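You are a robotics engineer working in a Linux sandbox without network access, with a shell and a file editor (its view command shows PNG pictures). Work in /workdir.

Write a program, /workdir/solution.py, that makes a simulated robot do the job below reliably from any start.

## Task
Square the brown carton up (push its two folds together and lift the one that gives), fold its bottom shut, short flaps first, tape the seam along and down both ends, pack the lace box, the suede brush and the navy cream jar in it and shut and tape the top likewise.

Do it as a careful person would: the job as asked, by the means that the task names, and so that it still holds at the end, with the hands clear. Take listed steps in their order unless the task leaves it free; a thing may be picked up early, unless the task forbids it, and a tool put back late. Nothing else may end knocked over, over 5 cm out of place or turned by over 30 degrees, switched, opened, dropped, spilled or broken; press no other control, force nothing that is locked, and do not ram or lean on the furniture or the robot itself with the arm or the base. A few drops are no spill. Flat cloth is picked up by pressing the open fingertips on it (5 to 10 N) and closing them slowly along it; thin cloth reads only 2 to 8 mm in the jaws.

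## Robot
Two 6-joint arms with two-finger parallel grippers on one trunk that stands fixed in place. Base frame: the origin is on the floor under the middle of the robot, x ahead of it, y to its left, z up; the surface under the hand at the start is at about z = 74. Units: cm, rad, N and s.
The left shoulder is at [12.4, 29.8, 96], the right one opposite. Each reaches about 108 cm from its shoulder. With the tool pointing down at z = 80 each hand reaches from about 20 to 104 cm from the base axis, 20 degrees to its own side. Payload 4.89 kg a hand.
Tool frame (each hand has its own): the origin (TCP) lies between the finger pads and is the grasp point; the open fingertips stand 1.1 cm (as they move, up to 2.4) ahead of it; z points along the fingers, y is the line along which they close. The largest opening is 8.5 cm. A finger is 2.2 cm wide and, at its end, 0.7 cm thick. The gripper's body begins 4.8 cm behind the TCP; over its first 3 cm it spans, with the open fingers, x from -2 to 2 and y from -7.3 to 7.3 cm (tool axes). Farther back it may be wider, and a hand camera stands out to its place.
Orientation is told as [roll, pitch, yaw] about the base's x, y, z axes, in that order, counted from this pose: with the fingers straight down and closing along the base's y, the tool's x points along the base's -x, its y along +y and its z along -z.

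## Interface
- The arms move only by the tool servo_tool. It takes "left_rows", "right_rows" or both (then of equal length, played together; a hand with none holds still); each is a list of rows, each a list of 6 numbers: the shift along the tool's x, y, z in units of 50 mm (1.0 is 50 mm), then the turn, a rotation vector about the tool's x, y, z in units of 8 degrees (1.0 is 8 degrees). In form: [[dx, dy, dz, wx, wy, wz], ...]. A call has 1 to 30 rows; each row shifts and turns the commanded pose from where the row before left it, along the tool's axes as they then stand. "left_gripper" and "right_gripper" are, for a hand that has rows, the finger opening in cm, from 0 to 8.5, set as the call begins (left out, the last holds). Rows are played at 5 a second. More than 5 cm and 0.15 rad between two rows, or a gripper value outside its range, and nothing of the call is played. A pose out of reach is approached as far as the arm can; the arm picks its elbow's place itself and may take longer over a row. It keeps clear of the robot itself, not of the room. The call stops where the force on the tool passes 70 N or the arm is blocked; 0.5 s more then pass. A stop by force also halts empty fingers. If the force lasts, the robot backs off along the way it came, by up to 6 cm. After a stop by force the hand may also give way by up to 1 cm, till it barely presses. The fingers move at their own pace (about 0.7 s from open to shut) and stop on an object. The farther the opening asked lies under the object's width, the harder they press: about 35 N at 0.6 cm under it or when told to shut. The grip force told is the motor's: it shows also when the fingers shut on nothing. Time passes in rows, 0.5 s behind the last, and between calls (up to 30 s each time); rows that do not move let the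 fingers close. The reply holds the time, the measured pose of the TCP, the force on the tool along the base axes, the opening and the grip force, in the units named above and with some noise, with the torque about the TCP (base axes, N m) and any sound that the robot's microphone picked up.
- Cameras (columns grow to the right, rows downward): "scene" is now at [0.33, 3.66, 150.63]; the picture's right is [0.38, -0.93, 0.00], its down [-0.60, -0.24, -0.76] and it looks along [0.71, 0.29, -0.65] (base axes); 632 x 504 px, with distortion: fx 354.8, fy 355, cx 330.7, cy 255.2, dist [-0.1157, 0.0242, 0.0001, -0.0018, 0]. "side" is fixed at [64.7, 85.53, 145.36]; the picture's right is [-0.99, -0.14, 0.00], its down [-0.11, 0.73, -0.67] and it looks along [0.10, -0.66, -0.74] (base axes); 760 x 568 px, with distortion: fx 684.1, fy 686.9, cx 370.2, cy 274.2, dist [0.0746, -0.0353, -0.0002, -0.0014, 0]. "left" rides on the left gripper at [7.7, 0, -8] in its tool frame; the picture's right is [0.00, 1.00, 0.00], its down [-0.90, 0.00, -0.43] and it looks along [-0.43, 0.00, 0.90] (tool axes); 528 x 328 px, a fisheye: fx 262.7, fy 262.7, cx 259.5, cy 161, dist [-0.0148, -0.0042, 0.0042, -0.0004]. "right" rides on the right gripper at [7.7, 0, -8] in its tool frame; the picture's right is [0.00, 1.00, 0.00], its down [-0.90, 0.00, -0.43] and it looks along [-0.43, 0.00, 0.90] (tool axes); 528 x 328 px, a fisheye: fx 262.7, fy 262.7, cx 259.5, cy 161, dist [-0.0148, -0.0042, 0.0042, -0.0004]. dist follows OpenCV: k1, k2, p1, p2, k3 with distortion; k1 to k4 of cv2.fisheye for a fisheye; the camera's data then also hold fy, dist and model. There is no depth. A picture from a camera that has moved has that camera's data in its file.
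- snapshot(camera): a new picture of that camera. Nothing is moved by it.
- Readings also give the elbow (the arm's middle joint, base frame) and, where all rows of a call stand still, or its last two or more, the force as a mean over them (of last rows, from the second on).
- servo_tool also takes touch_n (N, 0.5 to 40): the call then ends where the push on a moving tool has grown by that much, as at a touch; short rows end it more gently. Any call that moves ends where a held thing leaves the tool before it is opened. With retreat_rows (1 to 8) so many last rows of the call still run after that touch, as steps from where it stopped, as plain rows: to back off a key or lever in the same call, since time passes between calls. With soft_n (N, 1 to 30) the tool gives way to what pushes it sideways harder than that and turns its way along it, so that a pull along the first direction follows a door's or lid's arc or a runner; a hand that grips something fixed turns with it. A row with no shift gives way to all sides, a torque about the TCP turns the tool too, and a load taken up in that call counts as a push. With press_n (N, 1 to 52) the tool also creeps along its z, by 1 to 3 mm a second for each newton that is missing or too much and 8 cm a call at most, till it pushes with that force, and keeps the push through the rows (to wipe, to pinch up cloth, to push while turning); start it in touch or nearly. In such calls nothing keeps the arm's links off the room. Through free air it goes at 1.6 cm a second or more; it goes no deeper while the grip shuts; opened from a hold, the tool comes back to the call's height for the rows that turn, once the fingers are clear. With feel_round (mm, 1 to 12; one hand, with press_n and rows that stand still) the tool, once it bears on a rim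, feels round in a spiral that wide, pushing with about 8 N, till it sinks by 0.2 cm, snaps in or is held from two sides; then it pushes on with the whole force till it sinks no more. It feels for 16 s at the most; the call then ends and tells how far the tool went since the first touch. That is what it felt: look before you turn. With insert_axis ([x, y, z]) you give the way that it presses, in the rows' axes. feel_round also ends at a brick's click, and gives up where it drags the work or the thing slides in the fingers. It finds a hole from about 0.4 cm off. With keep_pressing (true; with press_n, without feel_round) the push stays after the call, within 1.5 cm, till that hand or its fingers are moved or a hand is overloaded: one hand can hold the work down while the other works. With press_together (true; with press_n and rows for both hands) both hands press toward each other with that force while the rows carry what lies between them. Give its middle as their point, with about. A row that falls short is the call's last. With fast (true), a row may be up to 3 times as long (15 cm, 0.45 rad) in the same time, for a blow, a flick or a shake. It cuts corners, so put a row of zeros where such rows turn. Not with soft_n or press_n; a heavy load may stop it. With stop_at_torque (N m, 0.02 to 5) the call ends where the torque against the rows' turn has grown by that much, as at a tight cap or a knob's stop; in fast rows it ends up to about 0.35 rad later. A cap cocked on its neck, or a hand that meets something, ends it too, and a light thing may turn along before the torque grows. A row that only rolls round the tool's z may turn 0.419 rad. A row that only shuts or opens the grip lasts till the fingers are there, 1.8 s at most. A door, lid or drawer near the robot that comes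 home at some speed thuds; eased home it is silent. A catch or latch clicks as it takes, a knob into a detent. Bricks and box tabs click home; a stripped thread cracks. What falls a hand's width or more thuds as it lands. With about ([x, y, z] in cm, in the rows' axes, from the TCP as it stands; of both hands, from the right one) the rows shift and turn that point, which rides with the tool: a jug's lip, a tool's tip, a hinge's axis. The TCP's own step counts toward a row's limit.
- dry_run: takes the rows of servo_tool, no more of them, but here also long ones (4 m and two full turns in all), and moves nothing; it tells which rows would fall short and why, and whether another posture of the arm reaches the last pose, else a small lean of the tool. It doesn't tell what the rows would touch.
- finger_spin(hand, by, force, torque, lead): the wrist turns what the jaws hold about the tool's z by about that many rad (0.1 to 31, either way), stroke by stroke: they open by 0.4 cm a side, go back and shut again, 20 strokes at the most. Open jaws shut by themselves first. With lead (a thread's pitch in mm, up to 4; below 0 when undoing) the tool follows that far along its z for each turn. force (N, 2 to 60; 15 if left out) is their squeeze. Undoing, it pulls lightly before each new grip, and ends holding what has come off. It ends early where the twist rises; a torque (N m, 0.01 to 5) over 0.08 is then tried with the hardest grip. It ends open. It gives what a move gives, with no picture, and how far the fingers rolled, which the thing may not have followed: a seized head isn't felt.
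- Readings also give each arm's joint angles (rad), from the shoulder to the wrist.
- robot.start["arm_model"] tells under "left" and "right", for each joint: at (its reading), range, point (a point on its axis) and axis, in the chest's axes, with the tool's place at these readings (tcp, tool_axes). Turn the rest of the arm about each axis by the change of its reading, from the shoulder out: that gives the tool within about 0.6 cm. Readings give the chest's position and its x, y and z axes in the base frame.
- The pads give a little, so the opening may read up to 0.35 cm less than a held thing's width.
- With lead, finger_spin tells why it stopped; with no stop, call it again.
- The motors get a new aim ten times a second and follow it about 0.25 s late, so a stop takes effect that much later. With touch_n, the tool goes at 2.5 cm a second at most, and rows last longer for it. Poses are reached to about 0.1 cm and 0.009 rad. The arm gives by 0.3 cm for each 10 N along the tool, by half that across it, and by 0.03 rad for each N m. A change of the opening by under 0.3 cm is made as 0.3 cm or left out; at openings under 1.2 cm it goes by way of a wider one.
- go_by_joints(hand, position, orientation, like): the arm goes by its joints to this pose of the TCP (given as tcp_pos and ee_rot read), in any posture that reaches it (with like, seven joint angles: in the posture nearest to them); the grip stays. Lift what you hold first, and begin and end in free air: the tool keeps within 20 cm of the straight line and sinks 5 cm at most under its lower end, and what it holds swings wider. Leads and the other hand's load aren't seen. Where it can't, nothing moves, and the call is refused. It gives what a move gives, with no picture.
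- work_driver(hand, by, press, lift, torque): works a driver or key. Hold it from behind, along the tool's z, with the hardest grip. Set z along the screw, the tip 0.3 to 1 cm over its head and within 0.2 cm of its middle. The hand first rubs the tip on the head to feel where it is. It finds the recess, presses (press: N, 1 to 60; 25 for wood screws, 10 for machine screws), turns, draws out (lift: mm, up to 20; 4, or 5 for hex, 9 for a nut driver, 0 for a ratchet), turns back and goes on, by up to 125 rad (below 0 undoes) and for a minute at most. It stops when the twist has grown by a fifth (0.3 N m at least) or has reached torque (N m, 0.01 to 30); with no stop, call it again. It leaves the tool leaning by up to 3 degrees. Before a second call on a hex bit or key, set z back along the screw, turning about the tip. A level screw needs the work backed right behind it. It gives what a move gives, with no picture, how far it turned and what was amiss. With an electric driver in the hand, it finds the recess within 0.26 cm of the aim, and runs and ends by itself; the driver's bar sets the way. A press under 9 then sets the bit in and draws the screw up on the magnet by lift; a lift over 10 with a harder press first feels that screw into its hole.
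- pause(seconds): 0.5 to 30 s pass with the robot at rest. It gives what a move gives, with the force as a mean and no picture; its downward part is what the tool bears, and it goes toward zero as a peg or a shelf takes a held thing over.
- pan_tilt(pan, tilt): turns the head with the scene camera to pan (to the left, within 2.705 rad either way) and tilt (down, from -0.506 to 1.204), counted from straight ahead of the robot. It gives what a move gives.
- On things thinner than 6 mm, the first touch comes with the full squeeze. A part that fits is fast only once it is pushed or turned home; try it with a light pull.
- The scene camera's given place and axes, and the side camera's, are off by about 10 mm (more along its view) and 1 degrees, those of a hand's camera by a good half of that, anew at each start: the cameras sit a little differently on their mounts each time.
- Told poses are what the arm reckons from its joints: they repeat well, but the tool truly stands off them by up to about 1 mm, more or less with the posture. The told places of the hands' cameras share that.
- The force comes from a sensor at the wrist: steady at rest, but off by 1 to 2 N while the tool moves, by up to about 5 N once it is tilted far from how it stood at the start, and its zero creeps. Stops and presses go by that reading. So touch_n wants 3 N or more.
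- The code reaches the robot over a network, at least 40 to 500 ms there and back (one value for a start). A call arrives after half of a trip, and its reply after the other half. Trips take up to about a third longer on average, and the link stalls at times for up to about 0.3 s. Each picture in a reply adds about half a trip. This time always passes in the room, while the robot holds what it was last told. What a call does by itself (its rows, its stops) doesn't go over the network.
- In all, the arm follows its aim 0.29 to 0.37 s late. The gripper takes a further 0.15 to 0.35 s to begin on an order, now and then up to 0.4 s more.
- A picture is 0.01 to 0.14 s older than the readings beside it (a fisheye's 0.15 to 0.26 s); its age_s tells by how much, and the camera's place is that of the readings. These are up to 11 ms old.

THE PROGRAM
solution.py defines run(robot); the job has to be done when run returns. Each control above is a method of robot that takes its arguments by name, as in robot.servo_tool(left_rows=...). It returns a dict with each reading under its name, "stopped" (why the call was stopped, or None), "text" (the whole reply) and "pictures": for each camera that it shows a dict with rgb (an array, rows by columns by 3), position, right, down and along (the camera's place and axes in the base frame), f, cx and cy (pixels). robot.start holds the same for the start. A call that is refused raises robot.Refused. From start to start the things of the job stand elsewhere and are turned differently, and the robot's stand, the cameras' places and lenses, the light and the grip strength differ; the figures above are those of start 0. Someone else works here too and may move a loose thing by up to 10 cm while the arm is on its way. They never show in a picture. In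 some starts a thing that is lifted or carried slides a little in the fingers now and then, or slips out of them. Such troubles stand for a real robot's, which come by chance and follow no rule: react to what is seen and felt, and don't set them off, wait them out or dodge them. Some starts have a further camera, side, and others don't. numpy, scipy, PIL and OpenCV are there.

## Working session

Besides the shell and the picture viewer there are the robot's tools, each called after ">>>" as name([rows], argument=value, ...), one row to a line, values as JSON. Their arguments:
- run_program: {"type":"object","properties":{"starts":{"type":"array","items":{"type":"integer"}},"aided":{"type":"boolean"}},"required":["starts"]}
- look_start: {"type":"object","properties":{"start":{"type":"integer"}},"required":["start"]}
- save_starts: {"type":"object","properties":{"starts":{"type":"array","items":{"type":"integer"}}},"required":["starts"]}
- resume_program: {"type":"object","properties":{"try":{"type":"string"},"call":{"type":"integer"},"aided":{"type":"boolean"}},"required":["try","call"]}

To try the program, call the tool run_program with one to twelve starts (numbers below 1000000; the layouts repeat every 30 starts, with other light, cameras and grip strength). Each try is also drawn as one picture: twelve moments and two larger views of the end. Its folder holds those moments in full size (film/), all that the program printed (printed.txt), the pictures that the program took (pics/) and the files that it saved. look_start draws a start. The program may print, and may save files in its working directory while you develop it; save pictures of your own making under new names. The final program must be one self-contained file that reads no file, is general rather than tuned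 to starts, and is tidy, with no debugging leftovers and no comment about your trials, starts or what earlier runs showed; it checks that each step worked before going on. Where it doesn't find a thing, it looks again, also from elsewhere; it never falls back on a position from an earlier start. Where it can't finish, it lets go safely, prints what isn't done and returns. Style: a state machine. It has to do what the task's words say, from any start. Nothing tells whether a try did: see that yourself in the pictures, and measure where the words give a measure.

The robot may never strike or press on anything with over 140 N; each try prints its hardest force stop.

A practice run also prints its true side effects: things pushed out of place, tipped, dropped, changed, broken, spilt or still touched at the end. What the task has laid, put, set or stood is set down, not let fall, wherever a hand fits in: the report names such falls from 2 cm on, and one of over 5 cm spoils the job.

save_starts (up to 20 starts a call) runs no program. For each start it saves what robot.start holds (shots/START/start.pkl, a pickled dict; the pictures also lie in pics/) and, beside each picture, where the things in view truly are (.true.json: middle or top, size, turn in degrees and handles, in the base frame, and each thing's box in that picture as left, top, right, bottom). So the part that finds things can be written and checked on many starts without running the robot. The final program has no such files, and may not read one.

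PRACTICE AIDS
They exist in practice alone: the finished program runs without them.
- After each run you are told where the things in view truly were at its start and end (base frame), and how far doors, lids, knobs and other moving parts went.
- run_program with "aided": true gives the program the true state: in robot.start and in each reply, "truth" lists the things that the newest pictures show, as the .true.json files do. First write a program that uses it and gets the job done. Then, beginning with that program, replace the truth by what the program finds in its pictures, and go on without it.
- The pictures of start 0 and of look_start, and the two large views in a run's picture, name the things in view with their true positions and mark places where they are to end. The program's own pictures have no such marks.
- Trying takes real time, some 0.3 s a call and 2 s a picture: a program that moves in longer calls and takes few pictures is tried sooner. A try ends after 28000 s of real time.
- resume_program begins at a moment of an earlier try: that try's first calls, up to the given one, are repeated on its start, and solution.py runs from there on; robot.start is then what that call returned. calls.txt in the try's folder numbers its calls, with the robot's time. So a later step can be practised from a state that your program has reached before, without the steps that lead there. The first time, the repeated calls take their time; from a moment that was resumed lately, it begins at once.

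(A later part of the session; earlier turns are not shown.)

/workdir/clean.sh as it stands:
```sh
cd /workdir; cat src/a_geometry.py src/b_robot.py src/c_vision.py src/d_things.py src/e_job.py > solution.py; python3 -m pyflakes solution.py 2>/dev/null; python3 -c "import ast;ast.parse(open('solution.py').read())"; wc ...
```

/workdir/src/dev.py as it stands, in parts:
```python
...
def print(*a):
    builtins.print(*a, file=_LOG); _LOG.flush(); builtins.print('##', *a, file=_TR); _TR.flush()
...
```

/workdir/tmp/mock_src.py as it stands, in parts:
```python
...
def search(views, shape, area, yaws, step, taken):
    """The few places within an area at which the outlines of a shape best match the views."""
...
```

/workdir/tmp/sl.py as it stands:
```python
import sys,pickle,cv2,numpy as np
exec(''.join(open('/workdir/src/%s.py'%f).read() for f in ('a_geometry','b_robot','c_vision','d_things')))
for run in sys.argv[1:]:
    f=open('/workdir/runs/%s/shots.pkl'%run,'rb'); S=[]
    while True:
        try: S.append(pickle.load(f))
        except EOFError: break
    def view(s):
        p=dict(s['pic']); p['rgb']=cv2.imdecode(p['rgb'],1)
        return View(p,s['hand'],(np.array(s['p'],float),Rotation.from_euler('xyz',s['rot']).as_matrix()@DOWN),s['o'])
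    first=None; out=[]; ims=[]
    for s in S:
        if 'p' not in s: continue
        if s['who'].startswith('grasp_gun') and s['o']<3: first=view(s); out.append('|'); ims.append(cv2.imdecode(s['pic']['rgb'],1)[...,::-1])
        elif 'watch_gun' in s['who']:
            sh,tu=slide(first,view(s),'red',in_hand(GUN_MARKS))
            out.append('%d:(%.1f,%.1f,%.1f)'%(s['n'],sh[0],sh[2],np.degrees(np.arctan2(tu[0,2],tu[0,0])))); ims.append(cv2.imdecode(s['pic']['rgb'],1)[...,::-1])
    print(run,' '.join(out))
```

```bash
cd /workdir; mkdir -p old/src_078 && cp src/*.py old/src_078/; for d in runs/078_*; do echo "== $d"; grep -v '^\[' $d/log.txt; done; python3 tmp/sl.py $(ls runs | grep 078_); cat runs/078_start210/log.txt | cut -c1-200
```

```text
== runs/078_start14
tape: the tape gun has turned in the fingers
All done.
== runs/078_start157
All done.
== runs/078_start203
All done.
== runs/078_start204
gather: the lace box is no longer where it was
pack: the navy cream jar has slipped out of the fingers
All done.
== runs/078_start205
All done.
== runs/078_start206
pack: the lace box is no longer where it was
All done.
== runs/078_start207
All done.
== runs/078_start208
All done.
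== runs/078_start209
All done.
== runs/078_start210
tape: the tape gun has turned in the fingers
pack: the navy cream jar has slipped out of the fingers
pack: the navy cream jar is no longer where it was
pack: the navy cream jar is not found
pack: the navy cream jar is no longer where it was
pack: the navy cream jar is not found
pack: the navy cream jar is no longer where it was
pack: the navy cream jar is not found
pack: the navy cream jar is no longer where it was
Not done: pack the navy cream jar, fold the top shut, tape the top
== runs/078_start211
All done.
== runs/078_start212
All done.
078_start14 | 117:(-0.1,0.0,-0.3) 122:(-0.0,0.0,-0.0) 162:(-0.1,-0.1,-2.8) | 284:(-0.3,0.1,-12.2) 286:(-0.2,-0.0,-11.8) | 309:(-0.1,0.1,-1.4) 314:(-0.1,0.1,-1.1) 351:(-0.0,0.1,0.3)
078_start157 | 157:(0.0,0.1,-1.6) 162:(0.0,0.1,-1.5) 204:(-0.0,0.1,-0.0) | 338:(0.1,0.0,-0.5) 343:(0.1,-0.0,-0.3) 383:(0.1,0.0,0.4)
078_start203 | 130:(0.1,-0.0,0.4) 135:(0.1,-0.1,0.3) 172:(-0.0,0.0,0.8) | 309:(0.1,0.0,0.2) 314:(0.0,-0.0,0.3) 347:(0.0,0.2,0.6)
078_start204 | 132:(0.0,-0.1,-0.4) 137:(-0.0,-0.2,-0.3) 173:(0.0,0.0,0.3) | 306:(-0.0,-0.1,-0.2) 311:(-0.0,-0.1,-0.3) 345:(-0.1,-0.0,-3.9)
078_start205 | 145:(0.1,0.0,0.1) 150:(0.0,0.0,1.3) 190:(0.0,0.0,0.3) | 317:(0.1,0.0,0.4) 322:(-0.0,-0.0,1.2) 356:(0.0,0.0,0.4)
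078_start206 | 139:(-0.1,-0.1,0.1) 144:(-0.1,-0.1,-0.1) 181:(-0.0,-0.0,1.0) | 326:(-0.0,-0.0,0.0) 331:(-0.1,-0.1,-0.0) 368:(0.0,0.0,0.9)
078_start207 | 117:(0.0,-0.0,-0.0) 122:(-0.0,-0.1,0.4) 157:(0.0,0.1,0.9) | 285:(-0.0,-0.0,0.3) 290:(-0.0,-0.1,0.4) 326:(-0.0,0.0,0.1)
078_start208 | 117:(-0.1,0.1,0.3) 122:(-0.1,0.1,0.3) 161:(-0.0,0.0,0.8) | 287:(-0.1,0.1,0.3) 292:(-0.0,0.1,0.3) 325:(0.0,0.1,0.5)
078_start209 | 151:(-0.0,0.1,-0.3) 156:(-0.0,0.1,-0.2) 194:(0.0,0.1,0.6) | 319:(-0.0,0.1,-0.3) 324:(0.0,0.1,-0.1) 361:(-0.0,0.1,1.6)
078_start210 | 149:(-0.3,0.1,-14.5) 151:(-0.3,0.0,-14.7) | 174:(0.2,0.2,-0.8) 179:(0.5,0.3,-0.0) 216:(0.6,0.3,0.5)
078_start211 | 138:(0.0,-0.1,-0.3) 143:(-0.0,-0.2,-0.5) 177:(-0.0,0.1,1.0) | 303:(0.0,-0.1,-0.4) 308:(-0.0,-0.1,-0.3) 346:(-0.0,0.1,0.5)
078_start212 | 163:(-0.0,0.1,-0.1) 168:(0.0,0.1,-0.3) 206:(0.0,0.1,-0.1) | 333:(-0.1,0.1,-0.4) 338:(0.1,0.1,-0.4) 376:(0.0,0.0,-0.1)
[0 t0 cpu1] survey None  
[18 t48 cpu12] align flat (79.7,29.3,-17.7) 
[34 t96 cpu13] align flat (63.3,35.0,-0.0) 
[50 t129 cpu14] align flat (63.3,35.0,-0.0) 
[52 t132 cpu15] gather flat (63.0,35.0,-0.0) 
[65 t158 cpu17] gather flat (63.0,35.0,-0.0) 
[80 t188 cpu20] gather flat (63.0,35.0,-0.0) 
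[80 t188 cpu20] square flat (63.0,35.0,-0.0) 
[98 t243 cpu21] square squared (62.9,32.0,0.0) 
[100 t246 cpu22] stand squared (63.2,29.3,1.8) 
[110 t276 cpu23] short_flaps bottom open (69.3,32.0,0.0) 
[118 t301 cpu24] long_flaps bottom half shut (69.5,32.0,0.1) 
[135 t346 cpu25] take_gun bottom shut (69.6,31.9,-1.9) 
[146 t370 cpu26] tape bottom shut (71.0,32.9,3.9) 
tape: the tape gun has turned in the fingers
[155 t395 cpu27] take_gun bottom shut (71.0,32.9,3.9) 
[155 t395 cpu27] return_gun bottom shut (71.0,32.9,3.9) 
[157 t398 cpu27] take_gun bottom shut (71.0,32.9,3.9) 
[171 t423 cpu28] tape bottom shut (71.1,32.7,3.9) 
[213 t513 cpu29] return_gun bottom shut (71.1,32.7,3.9) 
[222 t534 cpu30] inspect bottom shut (71.1,32.7,3.9) 
[231 t559 cpu31] lay_over bottom shut (70.8,32.6,3.8) 
[241 t590 cpu31] set_upright on its side (61.6,32.0,0.0) 
[251 t620 cpu32] pack top open (69.3,32.0,0.0) 
[267 t668 cpu33] pack top open (69.5,32.2,0.5) 
[282 t707 cpu34] pack top open (69.4,32.2,0.6) 
pack: the navy cream jar has slipped out of the fingers
[292 t732 cpu37] pack top open (69.4,32.2,0.6) 
pack: the navy cream jar is no longer where it was
[308 t770 cpu45] pack top open (69.4,32.2,0.6) 
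pack: the navy cream jar is not found
[332 t840 cpu64] pack top open (69.4,32.2,0.5) 
pack: the navy cream jar is no longer where it was
[338 t858 cpu67] pack top open (69.5,32.0,0.6) 
pack: the navy cream jar is not found
[362 t926 cpu86] pack top open (69.5,32.2,0.5) 
pack: the navy cream jar is no longer where it was
[368 t943 cpu88] pack top open (69.5,32.0,0.6) 
pack: the navy cream jar is not found
[392 t1010 cpu104] pack top open (69.5,32.2,0.5) 
pack: the navy cream jar is no longer where it was
[398 t1026 cpu106] finish top open (69.5,32.0,0.5) 
Not done: pack the navy cream jar, fold the top shut, tape the top
[399 t1032] end 
```

View /workdir/runs/078_start210/film.png

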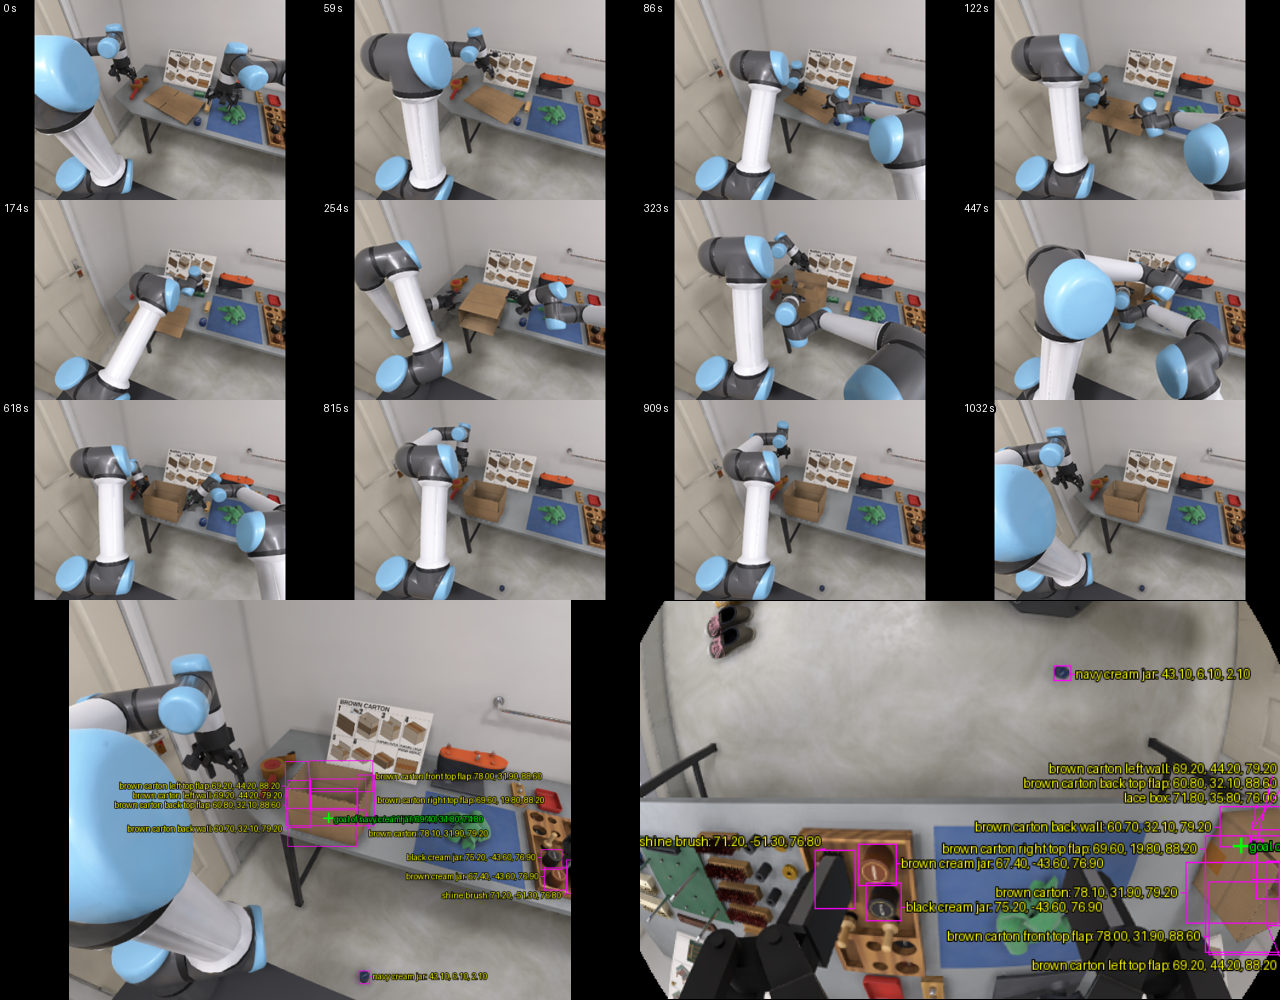

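```bash
cd /workdir && sed -n '283,310p' runs/078_start210/trace.txt | cut -c1-260; grep -n "slipped" -B3 runs/078_start204/log.txt | cut -c1-200; sed -n 1,212p src/b_robot.py
```

```text
259 t641 pack:1840>set_in:1781>pick:1240 14 L(86.7,15.4,76.7) F(-0.3,0.8,0.5) o7.0 
260 t644 set_in:1781>pick:1250>grip:256 1 L(86.7,15.4,76.7) F(-0.5,0.8,0.8) o4.1 
261 t645 pack:1840>set_in:1781>pick:1255 4 L(86.7,15.4,82.1) F(-0.3,0.4,-1.0) o4.1 
262 t652 set_in:1784>put:1270>travel:361 26 L(71.7,35.8,98.3) F(-0.1,1.2,-0.2) o4.1 
263 t658 pack:1840>set_in:1784>put:1271 30 L(71.8,35.8,83.7) F(-0.6,0.8,-0.1) o4.1 
264 t662 pack:1840>set_in:1784>put:1271 16 L(71.8,35.8,77.4) F(0.3,0.8,0.4) o4.1 STOP stopped in row 15 (left hand): the force on the tool changed by as muc
265 t664 set_in:1784>put:1275>grip:256 1 L(71.8,35.8,77.4) F(-0.1,0.9,-0.1) o5.2 
266 t666 pack:1840>set_in:1784>put:1276 11 L(71.7,35.9,98.3) F(-0.7,0.6,0.1) o5.2 
267 t668 pack:1840>set_in:1787>grip:256 1 L(71.7,35.9,98.3) F(-0.5,0.8,-0.3) o8.5 
## [267 t668 cpu33] pack top open (69.5,32.2,0.5) 
268 t670 sight_carton:916>look:905>travel:361 5 L(74.2,34.0,111.0) F(-0.8,0.6,-0.6) o8.5 
269 look:906>picture:887>picture:365 PIC left 
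270 t674 look_at:961>look:905>travel:361 11 L(83.9,7.8,93.0) F(-0.6,0.9,0.1) o8.5 
271 look:906>picture:887>picture:365 PIC left 
272 t678 set_in:1781>pick:1236>travel:361 11 L(81.2,3.5,84.6) F(-0.2,0.7,-0.3) o6.4 
273 pick:1237>picture:887>picture:365 PIC left 
274 t682 pack:1840>set_in:1781>pick:1240 15 L(81.2,3.5,77.5) F(-0.9,0.7,0.6) o6.4 
275 t684 set_in:1781>pick:1250>grip:256 1 L(81.2,3.5,77.6) F(-0.9,0.7,0.8) o3.6 
276 t686 pack:1840>set_in:1781>pick:1255 4 L(81.2,3.5,83.0) F(-1.0,1.0,-1.5) o3.6 
277 t691 set_in:1784>put:1270>travel:361 22 L(71.7,29.6,99.0) F(0.2,1.4,0.1) o3.6 
278 t698 pack:1840>set_in:1784>put:1271 30 L(71.8,29.6,84.0) F(-0.6,1.3,-0.7) o3.6 
279 t701 pack:1840>set_in:1784>put:1271 15 L(71.8,29.7,78.3) F(0.2,1.1,0.7) o3.6 STOP stopped in row 14 (left hand): the force on the tool changed by as muc
280 t702 set_in:1784>put:1275>grip:256 1 L(71.8,29.7,78.3) F(-0.5,1.1,0.2) o4.7 
281 t706 pack:1840>set_in:1784>put:1276 11 L(71.6,29.6,99.1) F(-0.3,0.3,-0.8) o4.7 
282 t707 pack:1840>set_in:1787>grip:256 1 L(71.6,29.6,99.1) F(-0.2,0.7,-0.6) o8.5 
## [282 t707 cpu34] pack top open (69.4,32.2,0.6) 
283 t709 sight_carton:916>look:905>travel:361 5 L(74.0,34.0,111.0) F(-1.0,-0.2,-0.6) o8.5 
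284 look:906>picture:887>picture:365 PIC left 
21-[208 t544 cpu35] pack top open (69.2,29.5,0.0) 
22-[224 t589 cpu36] pack top open (69.5,29.6,0.4) 
23-[239 t629 cpu37] pack top open (69.4,29.6,0.5) 
24:pack: the navy cream jar has slipped out of the fingers


# ---------------------------------------------------------------- robot

# A thing in the fingers: the opening on it, balls that fill it (in the tool's axes) and where it belongs.
Hold = namedtuple('Hold', 'name width balls pose opening headroom')


class Rig:
    """The robot's controls in terms of poses, and travel that keeps clear of known things."""

    def __init__(self, robot, obstacles):
        self.robot = robot
        self.obstacles = obstacles
        self.reply = robot.start
        self.aim = {hand: self.pose(hand) for hand in SIDE}
        self.held = dict.fromkeys(SIDE)
        self.heard = set()

    def pose(self, hand):
        turn = Rotation.from_euler('xyz', self.reply[hand + '_ee_rot']).as_matrix()
        return np.array(self.reply[hand + '_tcp_pos'], float), turn @ DOWN

    def force(self, hand):
        return np.array(self.reply[hand + '_contact_force'], float)

    def opening(self, hand):
        return self.reply[hand + '_opening']

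    def lost(self, hand):
        hold, stop = self.held[hand], self.reply['stopped'] or ''
        return bool(hold) and (self.opening(hand) < hold.width - 0.5 or f'({hand} hand): the held thing left' in stop)

    def sync(self, *hands):
        """Counts further moves from where the hands are."""
        for hand in hands:
            self.aim[hand] = self.pose(hand)

    def play(self, paths, grip=None, **options):
        """Runs the hands through lists of poses. Tells whether a touch that was asked for ended it."""
        count = max(map(len, paths.values()))
        for first in range(0, count, 30):
            call = {hand + '_gripper': float(opening) for hand, opening in (grip or {}).items()}
            for hand, path in paths.items():
                rows = call[hand + '_rows'] = []
                for index in range(first, min(count, first + 30)):
                    (p, axes), goal = self.aim[hand], path[min(index, len(path) - 1)]
                    turn = Rotation.from_matrix(axes.T @ goal[1]).as_rotvec(degrees=True)
                    rows.append(np.r_[axes.T @ (goal[0] - p) / 5, turn / 8].tolist())
                    self.aim[hand] = goal
            try:
                self.reply = self.robot.servo_tool(**call, **options)
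            except self.robot.Refused as refusal:
                self.sync(*paths)
                raise Trouble(f'a move was refused: {refusal}')
            text, stop = self.reply['text'], self.reply['stopped']
            self.heard.update(line for line in text.split('\n') if 'heard' in line)
            for hand in filter(self.lost, paths):
                raise Trouble(f'the {self.held[hand].name} has slipped out of the fingers')
            if stop or 'as far as the arm can' in text:
                self.sync(*paths)
                if stop and 'held thing left' in stop:  # only card that the open fingers were pressing on
                    row = first + int(re.search(r'\d+', stop)[0])
                    remaining = {hand: path[row:] or path[-1:] for hand, path in paths.items()}
                    return self.move(**remaining, grip=grip, **options)
                if stop and 'touch_n' in options:
                    return True
                raise Trouble(f'a move ended early: {stop or "out of reach"}')
        return False

    def move(self, left=None, right=None, step=4.0, turn=7.5, rest=0, grip=None, **options):
        """Takes each hand along straight lines through one pose or a list of them, both in step."""
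        goals = {hand: [self.aim[hand]] + (goal if isinstance(goal, list) else [goal])
                 for hand, goal in (('left', left), ('right', right)) if goal is not None}
        paths = {hand: [] for hand in goals}
        for leg in range(1, max(map(len, goals.values()))):
            legs = {}
            for hand, way in goals.items():
                (p0, r0), (p1, r1) = (way[min(index, len(way) - 1)] for index in (leg - 1, leg))
                legs[hand] = p0, r0, p1 - p0, Rotation.from_matrix(r1 @ r0.T).as_rotvec()
            rows = max(1, *(math.ceil(max(np.linalg.norm(shift) / step, np.linalg.norm(np.degrees(spin)) / turn))
                            for _, _, shift, spin in legs.values()))
            for hand, (p0, r0, shift, spin) in legs.items():
                paths[hand] += [(p0 + shift * part, cv2.Rodrigues(spin * part)[0] @ r0)
                                for part in np.arange(1, rows + 1) / rows]
        return self.play({hand: path + path[-1:] * rest for hand, path in paths.items()}, grip, **options)

    def grip(self, hand, opening):
        self.play({hand: [self.aim[hand]]}, {hand: opening})

    def feel(self, hand):
        """The force on a hand at rest."""
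        self.play({hand: [self.aim[hand]] * 3})
        return self.force(hand)

    def press(self, hand, direction, force, reach, zero):
        """Moves a hand along a direction till it pushes with about that force, or with all that its grip bears."""
        hold, gone, step = self.held[hand], 0.0, 0.0
        give = 0.04 + 0.1 * bool(hold) * (1 - (direction @ self.aim[hand][1][:, 2]) ** 2)
        while gone < reach:
            missing = force - (zero - self.force(hand)) @ direction
            prised = hold and self.opening(hand) > hold.width + 0.15
            if abs(missing) < 0.2 * force or (prised and 0 < missing < 0.55 * force):
                return
            if missing * step < 0:
                give *= 0.6
            step = float(np.clip(missing * give, -0.8, 0.8))
            self.move(**{hand: shifted(self.aim[hand], *(step * direction))}, rest=3)
            gone += abs(step)
        raise Trouble(f'the {hand} hand does not find the surface that it should press on')

    def balls(self, hand, opening=None):
        balls = hand_balls(self.opening(hand) if opening is None else opening)
        return np.vstack([balls, self.held[hand].balls]) if self.held[hand] else balls

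    def clearance(self, hand, q, balls, blocks=None):
        """For each row of joint angles, how far the arm stays off the blocks (or else off everything known)."""
        centres, radii = arm_balls(hand, q, balls)
        gaps = [block.distance(centres) for block in (self.obstacles() if blocks is None else blocks)]
        if blocks is None:
            other = OTHER[hand]
            theirs, sizes = arm_balls(other, joints(other, [self.aim[other]], None), self.balls(other))
            apart = np.linalg.norm(centres[:, :, None] - theirs[0], axis=-1) - sizes
            gaps += [centres[..., 2] - TABLE, apart.min(-1) - 1]
        return (np.min(gaps, axis=0) - radii).min(-1)

    def clearances(self, hand, ways, opening, blocks, spare):
        """For equally long lists of poses, how far the empty arm stays off the blocks; -inf out of reach."""
        q = joints(hand, [pose for way in ways for pose in way], spare).reshape(len(ways), -1, 6)
        gaps, reached = np.full(len(ways), -np.inf), ~np.isnan(q).any((1, 2))
        if reached.any():
            along = self.clearance(hand, q[reached].reshape(-1, 6), hand_balls(opening), blocks)
            gaps[reached] = along.reshape(reached.sum(), -1).min(1)
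        return gaps

    def route(self, hand, goal, balls):
        """Rows of joint angles along a short, clear way to the goal."""
        start, end = joints(hand, [self.aim[hand]], None)[0], joints(hand, [goal], 0)[0]
        if np.isnan(end).any():
            raise Trouble(f'the {hand} hand cannot reach {goal[0].round()}')
        ends = self.clearance(hand, np.array([start, end]), balls)
        weight = vec(70, 70, 50, 25, 25, 25)

        def lengths(way):
            return np.r_[0, np.cumsum(np.linalg.norm(np.diff(way, axis=0) * weight, axis=1) + 1e-6)]

        def above(pose, q):
            lifts = (0, 9), (0, 14), (0, 18), (3, 18), (10, 21), (6, 24)
            lifted = joints(hand, [shifted(pose, -back, 0, up) for back, up in lifts])
            raised = [q + (0, -lift, fold, 0, 0, 0) for lift, fold in ((0.08, 0), (0.18, 0), (0.3, 0.1), (0.45, 0.45))]
            return raised + list(lifted[~np.isnan(lifted).any(1)])

        firsts, lasts = above(self.aim[hand], start), above(goal, end)
        detours = np.random.default_rng(0).normal((0, -0.3, 0.3, 0, 0, 0), (0.35, 0.2, 0.3, 0.2, 0.2, 0.5), (60, 6))
        ways = [[start, end]] + [[start, first, last, end] for first in firsts for last in lasts]
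        ways += [[start, firsts[0], start + (end - start) * part + detour, lasts[0], end]
                 for detour in detours for part in (0.1, 0.5)]
        if self.held[hand]:  # a load may have to rise far, out from behind something
            ways += [[start, first, firsts[-1], last, end] for first in firsts for last in lasts]
        best, best_margin = None, -math.inf
        for way in sorted(map(np.array, ways), key=lambda way: lengths(way)[-1]):
            if way[:, 2].min() < min(0.3, start[2], end[2]) or way[:, 2].max() > 2.7 or np.abs(way[:, 5]).max() > 3.06:
                continue
            marks = lengths(way)
            gone = np.linspace(0, marks[-1], int(marks[-1] / 1.5) + 2)
            q = np.column_stack([np.interp(gone, marks, column) for column in way.T])
            wanted = np.minimum(3.0, np.minimum(ends[0] + 0.15 * gone, ends[1] + 0.15 * gone[::-1]) - 0.3)
            gaps = self.clearance(hand, q, balls)
            margin = (gaps - wanted).min()
            if self.held[hand]:  # a load is not swung back over the table's edge
                x = links(hand, q)[0][:, 0]
                margin = min(margin, (x.min() - min(x[0], x[-1]) + 2) / 20)
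            if margin > best_margin and (margin > -1 or gaps.min() > 0.5):
                best, best_margin = q, margin
            if margin >= 0:
                break
        if best is None:
            raise Trouble(f'the {hand} hand finds no clear way to {goal[0].round()}')
        return best

    def travel(self, hand, goal, opening=None):
        """Takes a hand through free air to the goal."""
        self.sync(hand)
        widest = max(self.opening(hand), opening or 0)
        tcp, axes, _ = links(hand, self.route(hand, goal, self.balls(hand, widest)))
        step = 3.0 if self.held[hand] else 4.5
        turns = Rotation.from_matrix(axes[1:] @ axes[:-1].transpose(0, 2, 1)).magnitude()
        effort = np.r_[0, np.cumsum(np.maximum(np.linalg.norm(np.diff(tcp, axis=0), axis=1) / step, turns / 0.14))]
        keep = [0]
        for index in range(1, len(effort) - 1):
            if effort[index + 1] - effort[keep[-1]] > 1:
                keep.append(index)
        path = [(tcp[index], axes[index]) for index in keep[1:]] + [goal]
        self.move(**{hand: path}, step=4.8, turn=8.3, rest=1, grip=None if opening is None else {hand: opening})
        self.sync(hand)

    def picture(self, hand):
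        return View(self.robot.snapshot(camera=hand)['pictures'][hand], hand, self.pose(hand), self.opening(hand))


CAMERA_AT = vec(7.7, 0, -8)
CAMERA_AXES = rot(EY, -25.5) @ rot(EZ, 90)


def viewpoint(target, distance, slant, bearing, spin):
    """The pose from which the hand's camera sees the target clear of the fingers.

    The camera stands off by `slant` from the vertical toward `bearing`; at spin 0 it is on the robot's side.
    """
    lean = rot(rot(EZ, bearing) @ EY, slant)
    axes = lean @ rot(EZ, spin) @ DOWN @ rot(EY, 17)
    return target + distance * lean @ EZ - axes @ CAMERA_AT, axes
```

```bash
cd /workdir && grep -E '^(28[5-9]|29[0-9]|30[0-9]) ' runs/078_start210/trace.txt | cut -c1-300; grep -B4 -A3 "held thing left" runs/078_start204/trace.txt | cut -c1-260 | tail -9; for f in runs/*/trace.txt; do grep -H "held thing left" $f | grep -E "pick|put|set_in|relocate" | cut -c1-170; done | head -50
```

```text
285 t715 look_at:961>look:905>travel:361 12 L(70.9,4.2,93.4) F(-1.1,1.0,-0.7) o8.5 
286 look:906>picture:887>picture:365 PIC left 
287 t721 set_in:1781>pick:1236>travel:361 22 L(67.7,2.1,84.1) F(-0.5,0.2,0.3) o7.6 
288 pick:1237>picture:887>picture:365 PIC left 
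289 t725 pack:1840>set_in:1781>pick:1240 15 L(66.0,4.2,77.5) F(0.3,1.0,-0.1) o7.6 
290 t727 set_in:1781>pick:1250>grip:256 1 L(66.0,4.2,77.5) F(-0.5,0.6,0.0) o4.8 
291 t728 pack:1840>set_in:1781>pick:1255 4 L(66.0,4.2,83.1) F(-0.7,0.3,-2.5) o4.8 
292 t732 set_in:1784>put:1270>travel:361 23 L(67.4,19.5,100.7) F(-0.4,-0.1,-0.3) o3.0 STOP stopped in row 13 (left hand): the held thing left the tool; the comma heard: thud stopped in row 13 (left hand): the held thing left the tool; the commanded pose is now the measured one
293 t737 sight_carton:916>look:905>travel:361 24 L(74.1,34.0,111.0) F(-1.0,-0.9,-0.4) o8.5  heard: thud
294 look:906>picture:887>picture:365 PIC left 
295 t745 look_at:961>look:905>travel:361 23 L(67.3,14.4,93.3) F(-0.2,0.3,-0.9) o8.5 
296 look:906>picture:887>picture:365 PIC left 
297 t749 look_at:961>look:905>travel:361 10 L(60.4,17.7,92.4) F(0.3,1.0,-0.2) o8.5 
298 look:906>picture:887>picture:365 PIC left 
299 t753 look_at:961>look:905>travel:361 11 L(59.5,10.8,89.1) F(-0.1,0.6,-1.5) o8.5 
300 look:906>picture:887>picture:365 PIC left 
301 t756 look_into_carton:954>look:905>travel:361 9 L(66.8,28.0,104.0) F(-0.4,1.1,0.0) o8.5 
302 look:906>picture:887>picture:365 PIC left 
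303 t760 look_at:961>look:905>travel:361 9 L(65.6,0.0,100.0) F(0.0,1.0,-0.3) o8.5 
304 look:906>picture:887>picture:365 PIC left 
305 t764 look_at:961>look:905>travel:361 5 L(79.5,-1.6,93.9) F(-0.6,1.3,0.1) o8.5 
306 look:906>picture:887>picture:365 PIC left 
307 t770 set_in:1781>pick:1236>travel:361 16 L(84.6,0.9,84.3) F(-0.3,0.3,-0.1) o7.3 
308 pick:1237>picture:887>picture:365 PIC left 
309 t774 sight_carton:916>look:905>travel:361 16 L(74.3,30.6,110.9) F(-0.8,0.7,-1.2) o8.5 
--
244 t642 set_in:1781>pick:1236>travel:361 20 L(70.5,-0.3,84.1) F(-0.8,0.4,0.0) o7.6 
245 pick:1237>picture:887>picture:365 PIC left 
246 t646 pack:1840>set_in:1781>pick:1240 15 L(68.6,1.6,77.6) F(-0.7,0.7,-0.6) o7.6 
247 t648 set_in:1781>pick:1250>grip:256 1 L(68.6,1.6,77.6) F(-0.1,-0.1,-0.3) o4.8 
248 t650 pack:1840>set_in:1781>pick:1255 4 L(68.6,1.6,83.0) F(-0.5,0.9,-0.4) o3.0 STOP stopped in row 4 (left hand): the held thing left the tool; the comman stopped in row 4 (left hand): the held thing left the tool; the commanded pose is now the measured one
## pack: the navy cream jar has slipped out of the fingers
## [248 t650 cpu39] pack top open (69.3,29.6,0.4) 
249 t655 sight_carton:916>look:905>travel:361 22 L(74.1,31.4,111.0) F(-0.4,-0.3,0.2) o8.5 
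runs/031_start1/trace.txt:63 t164 gather:926>relocate:893>put:962 14 R(70.7,-6.0,79.9) F(-0.1,0.2,0.0) o3.2 STOP stopped in row 6 (right hand): the held thing left the to
runs/033_start1/trace.txt:151 t381 pick:961 4 L(72.2,1.4,82.9) F(0.2,0.4,-0.2) o3.9 STOP stopped in row 4 (left hand): the held thing left the tool; the comman stopped in
runs/048_start11/trace.txt:225 t554 set_in:1453>put:1110>travel:351 22 L(84.9,24.9,99.7) F(0.0,1.0,0.0) o1.4 STOP stopped in row 11 (left hand): the held thing left the t
runs/048_start29/trace.txt:364 t916 put_back:1124>put:1110>travel:351 2 L(84.0,56.7,82.4) F(0.5,0.8,1.1) o0.0 STOP stopped in row 2 (left hand): the held thing left the t
runs/050_start17/trace.txt:248 t651 pack:1481>set_in:1455>pick:1107 4 L(66.0,6.1,83.1) F(0.5,0.3,0.0) o3.0 STOP stopped in row 4 (left hand): the held thing left the tool
runs/052_start9/trace.txt:87 t216 put:1139>travel:355>servo:1751 26 L(97.9,19.8,86.1) F(0.4,0.3,0.0) o1.4 STOP stopped in row 11 (left hand): the held thing left the tool
runs/052_start9/trace.txt:95 t240 put:1139>travel:355>servo:1751 22 L(93.4,37.9,85.4) F(-0.7,0.5,-0.9) o1.4 STOP stopped in row 20 (left hand): the held thing left the to
runs/056_start30/trace.txt:44 t123 gather:1140>relocate:1079>pick:1166 4 L(65.0,7.7,82.9) F(-0.2,-0.3,-0.4) o3.0 STOP stopped in row 4 (left hand): the held thing left th
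runs/056_start54/trace.txt:45 t133 relocate:1080>put:1181>travel:357 22 L(94.1,-1.4,100.9) F(0.8,-2.0,0.4) o1.4 STOP stopped in row 8 (left hand): the held thing left the
runs/060_start121/trace.txt:43 t118 gather:1155>relocate:1093>pick:1186 4 L(72.2,1.2,82.9) F(-0.2,-0.6,-0.1) o3.0 STOP stopped in row 4 (left hand): the held thing left t
runs/060_start129/trace.txt:59 t172 relocate:1094>put:1201>travel:360 23 L(77.7,-5.0,83.2) F(-0.3,0.2,0.2) o2.5 STOP stopped in row 19 (left hand): the held thing left th
runs/062_start132/trace.txt:250 t675 set_in:1687>put:1219>travel:361 30 L(88.8,11.5,92.0) F(1.2,-1.6,-0.5) o1.4 STOP stopped in row 7 (left hand): the held thing left the
runs/062_start134/trace.txt:75 t197 relocate:1112>put:1219>travel:361 9 L(65.7,4.0,82.8) F(0.8,1.1,0.1) o3.0 STOP stopped in row 9 (left hand): the held thing left the to
runs/062_start136/trace.txt:45 t121 relocate:1112>put:1219>travel:361 23 L(93.1,11.6,81.7) F(0.6,-0.2,0.0) o1.4 STOP stopped in row 11 (left hand): the held thing left th
runs/062_start143/trace.txt:236 t651 set_in:1687>put:1219>travel:361 22 L(83.7,8.0,91.3) F(-0.1,-0.4,-0.2) o2.4 STOP stopped in row 6 (left hand): the held thing left the
runs/064_start148/trace.txt:229 t566 pack:1772>set_in:1713>pick:1225 4 L(71.4,0.8,83.1) F(0.1,-0.6,-0.5) o3.0 STOP stopped in row 4 (left hand): the held thing left the t
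runs/064_start157/trace.txt:163 t452 put_back:1254>put:1240>travel:361 27 L(86.2,58.9,89.4) F(-0.7,0.5,3.8) o4.8 R(79.3,22.8,95.1) F(0.1,0.0,7.2) o0.0 STOP stopped in row
runs/066_start184/trace.txt:352 t947 return_gun:1590>put_back:1278>travel:361 10 L(86.0,56.1,83.9) F(0.1,0.5,1.1) o0.0 STOP stopped in row 10 (left hand): the held thing 
runs/066_start187/trace.txt:63 t149 relocate:1151>put:1267>travel:361 30 L(96.5,24.9,89.5) F(-0.2,0.0,-1.1) o3.0 STOP stopped in row 26 (left hand): the held thing left t
runs/078_start204/trace.txt:248 t650 pack:1840>set_in:1781>pick:1255 4 L(68.6,1.6,83.0) F(-0.5,0.9,-0.4) o3.0 STOP stopped in row 4 (left hand): the held thing left the t
runs/078_start210/trace.txt:292 t732 set_in:1784>put:1270>travel:361 23 L(67.4,19.5,100.7) F(-0.4,-0.1,-0.3) o3.0 STOP stopped in row 13 (left hand): the held thing left 
```

```bash
cd /workdir && cat > tmp/ps.py <<'EOF'
import glob,re,collections
res=collections.defaultdict(list)
for f in sorted(glob.glob('/workdir/runs/0[4-7]*/trace.txt')):
    L=open(f).read().split('\n')
    for i,l in enumerate(L):
        if 'set_in' in l and '>put:' in l and 'force on the tool changed' in l:
            m=re.search(r'L\(([-\d.]+),([-\d.]+),([-\d.]+)\).*? o([\d.]+)',l)
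            o=float(m[4]); k='jar' if o>4.5 else 'box' if o>3.9 else 'brush' if o>3.3 else 'other'
            res[k].append((float(m[3]),f.split('/')[3]))
for k,v in res.items():
    v.sort(); z=[a for a,_ in v]
    print(k,len(z),'median',z[len(z)//2],[(round(a-z[len(z)//2],1),n) for a,n in v[-14:]])
EOF
python3 tmp/ps.py; ls runs/076_start193 runs/074_start193 runs/075_start193; grep -v '^\[' runs/076_start193/log.txt; cat runs/073_start193/printed.txt
```

```text
box 94 median 77.4 [(0.1, '066_start187'), (0.1, '066_start189'), (0.1, '078_start206'), (0.1, '078_start209'), (0.2, '049_start12'), (0.2, '050_start5'), (0.2, '060_start121'), (0.3, '066_start182'), (0.5, '060_start131'), (0.5, '076_start141'), (0.6, '060_start129'), (0.6, '078_start203'), (0.7, '062_start132'), (1.1, '076_start193')]
brush 97 median 78.3 [(0.1, '064_start149'), (0.1, '064_start159'), (0.1, '066_start182'), (0.1, '066_start183'), (0.2, '060_start123'), (0.2, '076_start141'), (0.2, '076_start187'), (0.3, '050_start5'), (0.4, '062_start138'), (0.4, '076_start14'), (0.5, '066_start184'), (0.6, '062_start132'), (0.8, '056_start54'), (2.1, '076_start14')]
jar 94 median 78.4 [(0.1, '060_start121'), (0.1, '060_start131'), (0.1, '062_start141'), (0.1, '064_start148'), (0.1, '066_start181'), (0.1, '066_start190'), (0.2, '049_start17'), (0.2, '056_start50'), (0.3, '078_start204'), (0.4, '050_start4'), (0.4, '060_start123'), (0.4, '062_start140'), (0.5, '049_start23'), (0.5, '064_start159')]
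runs/074_start193:
calls.txt
film
film.png
pics
printed.txt
solution.py

runs/075_start193:
calls.txt
film
film.png
pics
printed.txt
solution.py

runs/076_start193:
calls.txt
film
film.png
job_0.pkl
job_102.pkl
job_104.pkl
job_113.pkl
job_121.pkl
job_138.pkl
job_149.pkl
job_18.pkl
job_193.pkl
job_202.pkl
job_211.pkl
job_221.pkl
job_231.pkl
job_262.pkl
job_288.pkl
job_313.pkl
job_315.pkl
job_35.pkl
job_37.pkl
job_41.pkl
job_47.pkl
job_49.pkl
job_65.pkl
job_85.pkl
log.txt
pics
printed.txt
shots.pkl
solution.py
trace.txt
gather: the navy cream jar is no longer where it was
  HOLD navy cream jar left
    n56 t136.7 gone4 z81.4 (-0.2,0.0,1.2) tilt 0 o 4.77 g 31.6 
    n57 t137.7 gone5 z82.9 (-0.2,0.0,1.3) tilt 0 o 4.77 g 31.6 
    n58 t139.3 gone10 z82.9 (-0.1,-0.1,1.3) tilt 0 o 4.77 g 31.7 
    n59 t140.8 gone14 z82.8 (-0.1,-0.0,1.3) tilt 0 o 4.77 g 31.8 
    n60 t142.1 gone15 z82.8 (-0.2,-0.0,1.3) tilt 0 o 4.77 g 32.0 
    n61 t145.4 gone22 z77.5 (-0.1,0.0,1.2) tilt 0 o 4.77 g 31.3 stopped in row 13 (left hand): the force on the tool changed
  HOLD lace box left
    n72 t170.6 gone4 z81.0 (0.9,-0.0,1.4) tilt 0 o 4.13 g 31.7 
    n73 t171.7 gone6 z82.4 (0.8,-0.0,1.3) tilt 0 o 4.13 g 31.7 
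    n74 t173.2 gone13 z89.8 (0.9,-0.1,1.4) tilt 0 o 4.13 g 32.1 
    n75 t174.8 gone21 z97.2 (0.8,-0.1,1.4) tilt 0 o 4.13 g 31.7 
    n76 t176.2 gone27 z97.0 (0.8,-0.0,1.3) tilt 0 o 4.13 g 31.4 
    n77 t177.7 gone33 z92.4 (0.8,-0.0,1.4) tilt 1 o 4.13 g 31.5 
    n78 t179.2 gone40 z88.3 (0.9,-0.1,1.4) tilt 0 o 4.13 g 32.1 
    n79 t180.7 gone46 z82.5 (0.8,-0.0,1.4) tilt 1 o 4.13 g 31.9 
    n80 t181.8 gone46 z82.5 (0.8,-0.1,1.4) tilt 1 o 4.13 g 31.8 
    n81 t185.3 gone53 z76.9 (0.8,-0.1,1.4) tilt 0 o 4.13 g 31.8 stopped in row 14 (left hand): the force on the tool changed
  HOLD lace box left
    n241 t613.0 gone4 z80.8 (-0.2,0.1,1.4) tilt 0 o 4.13 g 31.6 
    n242 t614.1 gone6 z82.1 (-0.3,0.0,1.4) tilt 0 o 4.13 g 31.9 
    n243 t615.7 gone11 z87.5 (-0.2,-0.0,1.4) tilt 0 o 4.13 g 32.1 
    n244 t617.2 gone16 z92.9 (-0.3,0.0,1.4) tilt 0 o 4.13 g 31.9 
    n245 t618.7 gone21 z97.1 (-0.2,0.0,1.4) tilt 0 o 4.13 g 32.3 
    n246 t620.1 gone24 z98.8 (-0.3,-0.0,1.4) tilt 0 o 4.13 g 31.8 
    n247 t621.6 gone27 z100.4 (-0.3,0.0,1.4) tilt 0 o 4.13 g 32.5 
    n248 t623.1 gone30 z101.9 (-0.2,-0.0,1.4) tilt 0 o 4.13 g 32.0 
    n249 t624.6 gone32 z103.2 (-0.3,0.0,1.4) tilt 0 o 4.13 g 31.4 
    n250 t626.1 gone35 z104.5 (-0.2,0.0,1.5) tilt 0 o 4.13 g 31.9 
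    n251 t627.5 gone38 z105.5 (-0.3,-0.0,1.4) tilt 0 o 4.13 g 32.2 
    n252 t629.0 gone41 z106.5 (-0.2,-0.0,1.4) tilt 0 o 4.13 g 31.9 
    n253 t630.5 gone43 z107.1 (-0.2,-0.0,1.5) tilt 0 o 4.13 g 31.7 
    n254 t632.0 gone52 z98.3 (-0.2,-0.1,1.4) tilt 0 o 4.13 g 31.5 
    n255 t633.1 gone52 z98.3 (-0.2,-0.1,1.4) tilt 0 o 4.13 g 31.7 
    n256 t636.4 gone58 z92.4 (-0.3,-0.0,1.4) tilt 0 o 4.13 g 31.7 
    n257 t639.6 gone64 z86.6 (-0.3,-0.0,1.5) tilt 0 o 4.13 g 31.9 
    n258 t641.7 gone67 z83.5 (-0.2,0.0,2.3) tilt 2 o 4.13 g 32.5 
    n259 t644.9 gone74 z78.5 (-0.3,-0.0,2.3) tilt 3 o 4.13 g 31.5 stopped in row 13 (left hand): the force on the tool changed
  HOLD suede brush left
    n271 t671.5 gone4 z81.7 (-0.1,-0.0,1.5) tilt 1 o 3.6 g 32.3 
    n272 t672.5 gone6 z83.0 (-0.1,-0.0,1.4) tilt 1 o 3.6 g 32.1 
    n273 t674.0 gone10 z87.8 (-0.1,-0.0,1.5) tilt 1 o 3.6 g 31.3 
    n274 t675.6 gone15 z92.5 (-0.1,-0.0,1.5) tilt 1 o 3.6 g 31.6 
    n275 t677.1 gone21 z97.6 (-0.1,0.0,1.5) tilt 1 o 3.6 g 31.7 
    n276 t678.6 gone27 z100.8 (-0.1,-0.0,1.5) tilt 1 o 3.6 g 31.4 
    n277 t680.0 gone33 z103.5 (-0.1,-0.0,1.4) tilt 1 o 3.6 g 31.5 
    n278 t681.5 gone38 z105.8 (-0.1,0.0,1.4) tilt 1 o 3.6 g 32.2 
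    n279 t683.0 gone44 z107.7 (-0.1,-0.1,1.5) tilt 1 o 3.6 g 31.2 
    n280 t684.5 gone51 z102.0 (-0.1,-0.0,1.4) tilt 1 o 3.6 g 31.1 
    n281 t685.7 gone54 z99.1 (-0.1,-0.0,1.4) tilt 1 o 3.6 g 31.5 
    n282 t689.0 gone60 z93.2 (-0.1,-0.0,1.5) tilt 1 o 3.6 g 31.8 
    n283 t692.2 gone66 z87.1 (-0.1,-0.0,1.5) tilt 1 o 3.6 g 32.4 
    n284 t694.3 gone69 z84.1 (-0.1,-0.0,1.4) tilt 1 o 3.6 g 32.1 
    n285 t697.8 gone76 z78.2 (-0.1,-0.0,1.4) tilt 0 o 3.6 g 32.3 stopped in row 14 (left hand): the force on the tool changed
  HOLD navy cream jar left
    n297 t724.5 gone4 z81.7 (0.7,-0.0,1.3) tilt 2 o 4.8 g 31.7 
    n298 t725.5 gone6 z83.0 (0.6,-0.0,1.3) tilt 2 o 4.8 g 32.0 
    n299 t727.1 gone10 z87.7 (0.7,0.0,1.3) tilt 2 o 4.8 g 31.3 
    n300 t728.5 gone15 z92.2 (0.7,-0.0,1.3) tilt 2 o 4.8 g 31.8 
    n301 t730.1 gone21 z97.2 (0.8,0.0,1.3) tilt 2 o 4.8 g 31.6 
    n302 t731.6 gone28 z100.2 (0.7,-0.0,1.2) tilt 2 o 4.8 g 31.2 
    n303 t733.1 gone35 z103.3 (0.7,0.0,1.3) tilt 2 o 4.8 g 31.7 
    n304 t734.5 gone43 z106.9 (0.7,0.1,1.3) tilt 2 o 4.8 g 32.2 
    n305 t736.0 gone51 z103.5 (0.7,-0.0,1.3) tilt 2 o 4.8 g 31.7 
    n306 t737.5 gone55 z99.4 (0.8,0.0,1.3) tilt 2 o 4.8 g 31.7 
    n307 t740.7 gone61 z93.4 (0.7,0.0,1.3) tilt 2 o 4.8 g 31.9 
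    n308 t744.0 gone67 z87.4 (0.6,-0.0,1.3) tilt 2 o 4.8 g 32.5 
    n309 t746.1 gone70 z84.5 (0.7,-0.0,1.3) tilt 2 o 4.8 g 32.0 
    n310 t749.8 gone77 z78.3 (0.7,-0.0,1.3) tilt 1 o 4.8 g 32.5 stopped in row 15 (left hand): the force on the tool changed
pack: the navy cream jar has slipped out of the fingers
All done.
```

```bash
cd /workdir && sh clean.sh && awk 'length>120' solution.py && sed -n 1,60p solution.py && grep -n -i -E "truth|debug|start [0-9]|trial|open\(|pickle|todo|side'\]|\"side\"|'side'" solution.py; grep -n "print(" solution.py; cp solution.py old/clean_079.py
```

```text
  1915  12303 101244 solution.py
"""Squares up the brown carton, shuts and tapes its bottom, packs it and shuts and tapes its top.

Lengths are in cm and angles in degrees unless they are joint angles. A pose is (position, axes).
"""
import itertools
import math
import re
from collections import Counter, namedtuple
from contextlib import suppress

import cv2
import numpy as np
from scipy.ndimage import map_coordinates
from scipy.optimize import least_squares
from scipy.spatial.transform import Rotation

EX, EY, EZ = np.eye(3)
DOWN = np.diag([-1.0, 1.0, -1.0])
SIDE = {'left': 1, 'right': -1}
OTHER = {'left': 'right', 'right': 'left'}
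TABLE = 74.0


class Trouble(Exception):
    """A step did not work; the job goes on in the state `then`, or else with the same step."""

    def __init__(self, why, then=None):
        super().__init__(why)
        self.then = then


# ---------------------------------------------------------------- geometry

def vec(*values):
    return np.array(values, float)


def unit(v):
    return np.asarray(v, float) / np.linalg.norm(v)


def rot(axis, angle):
    return cv2.Rodrigues(unit(axis) * math.radians(angle))[0]


def cos(angle):
    return math.cos(math.radians(angle))


def sin(angle):
    return math.sin(math.radians(angle))


def wrap(angle, period=360):
    return (angle + period / 2) % period - period / 2


def shifted(pose, *shift):
    return pose[0] + vec(*shift), pose[1]

1796:            print(f'pack: the {name} stays as it lies in the carton')
1904:            print(f'{state}: {trouble}')
1911:    print('Not done: ' + ', '.join(missing) if missing else 'All done.')
```

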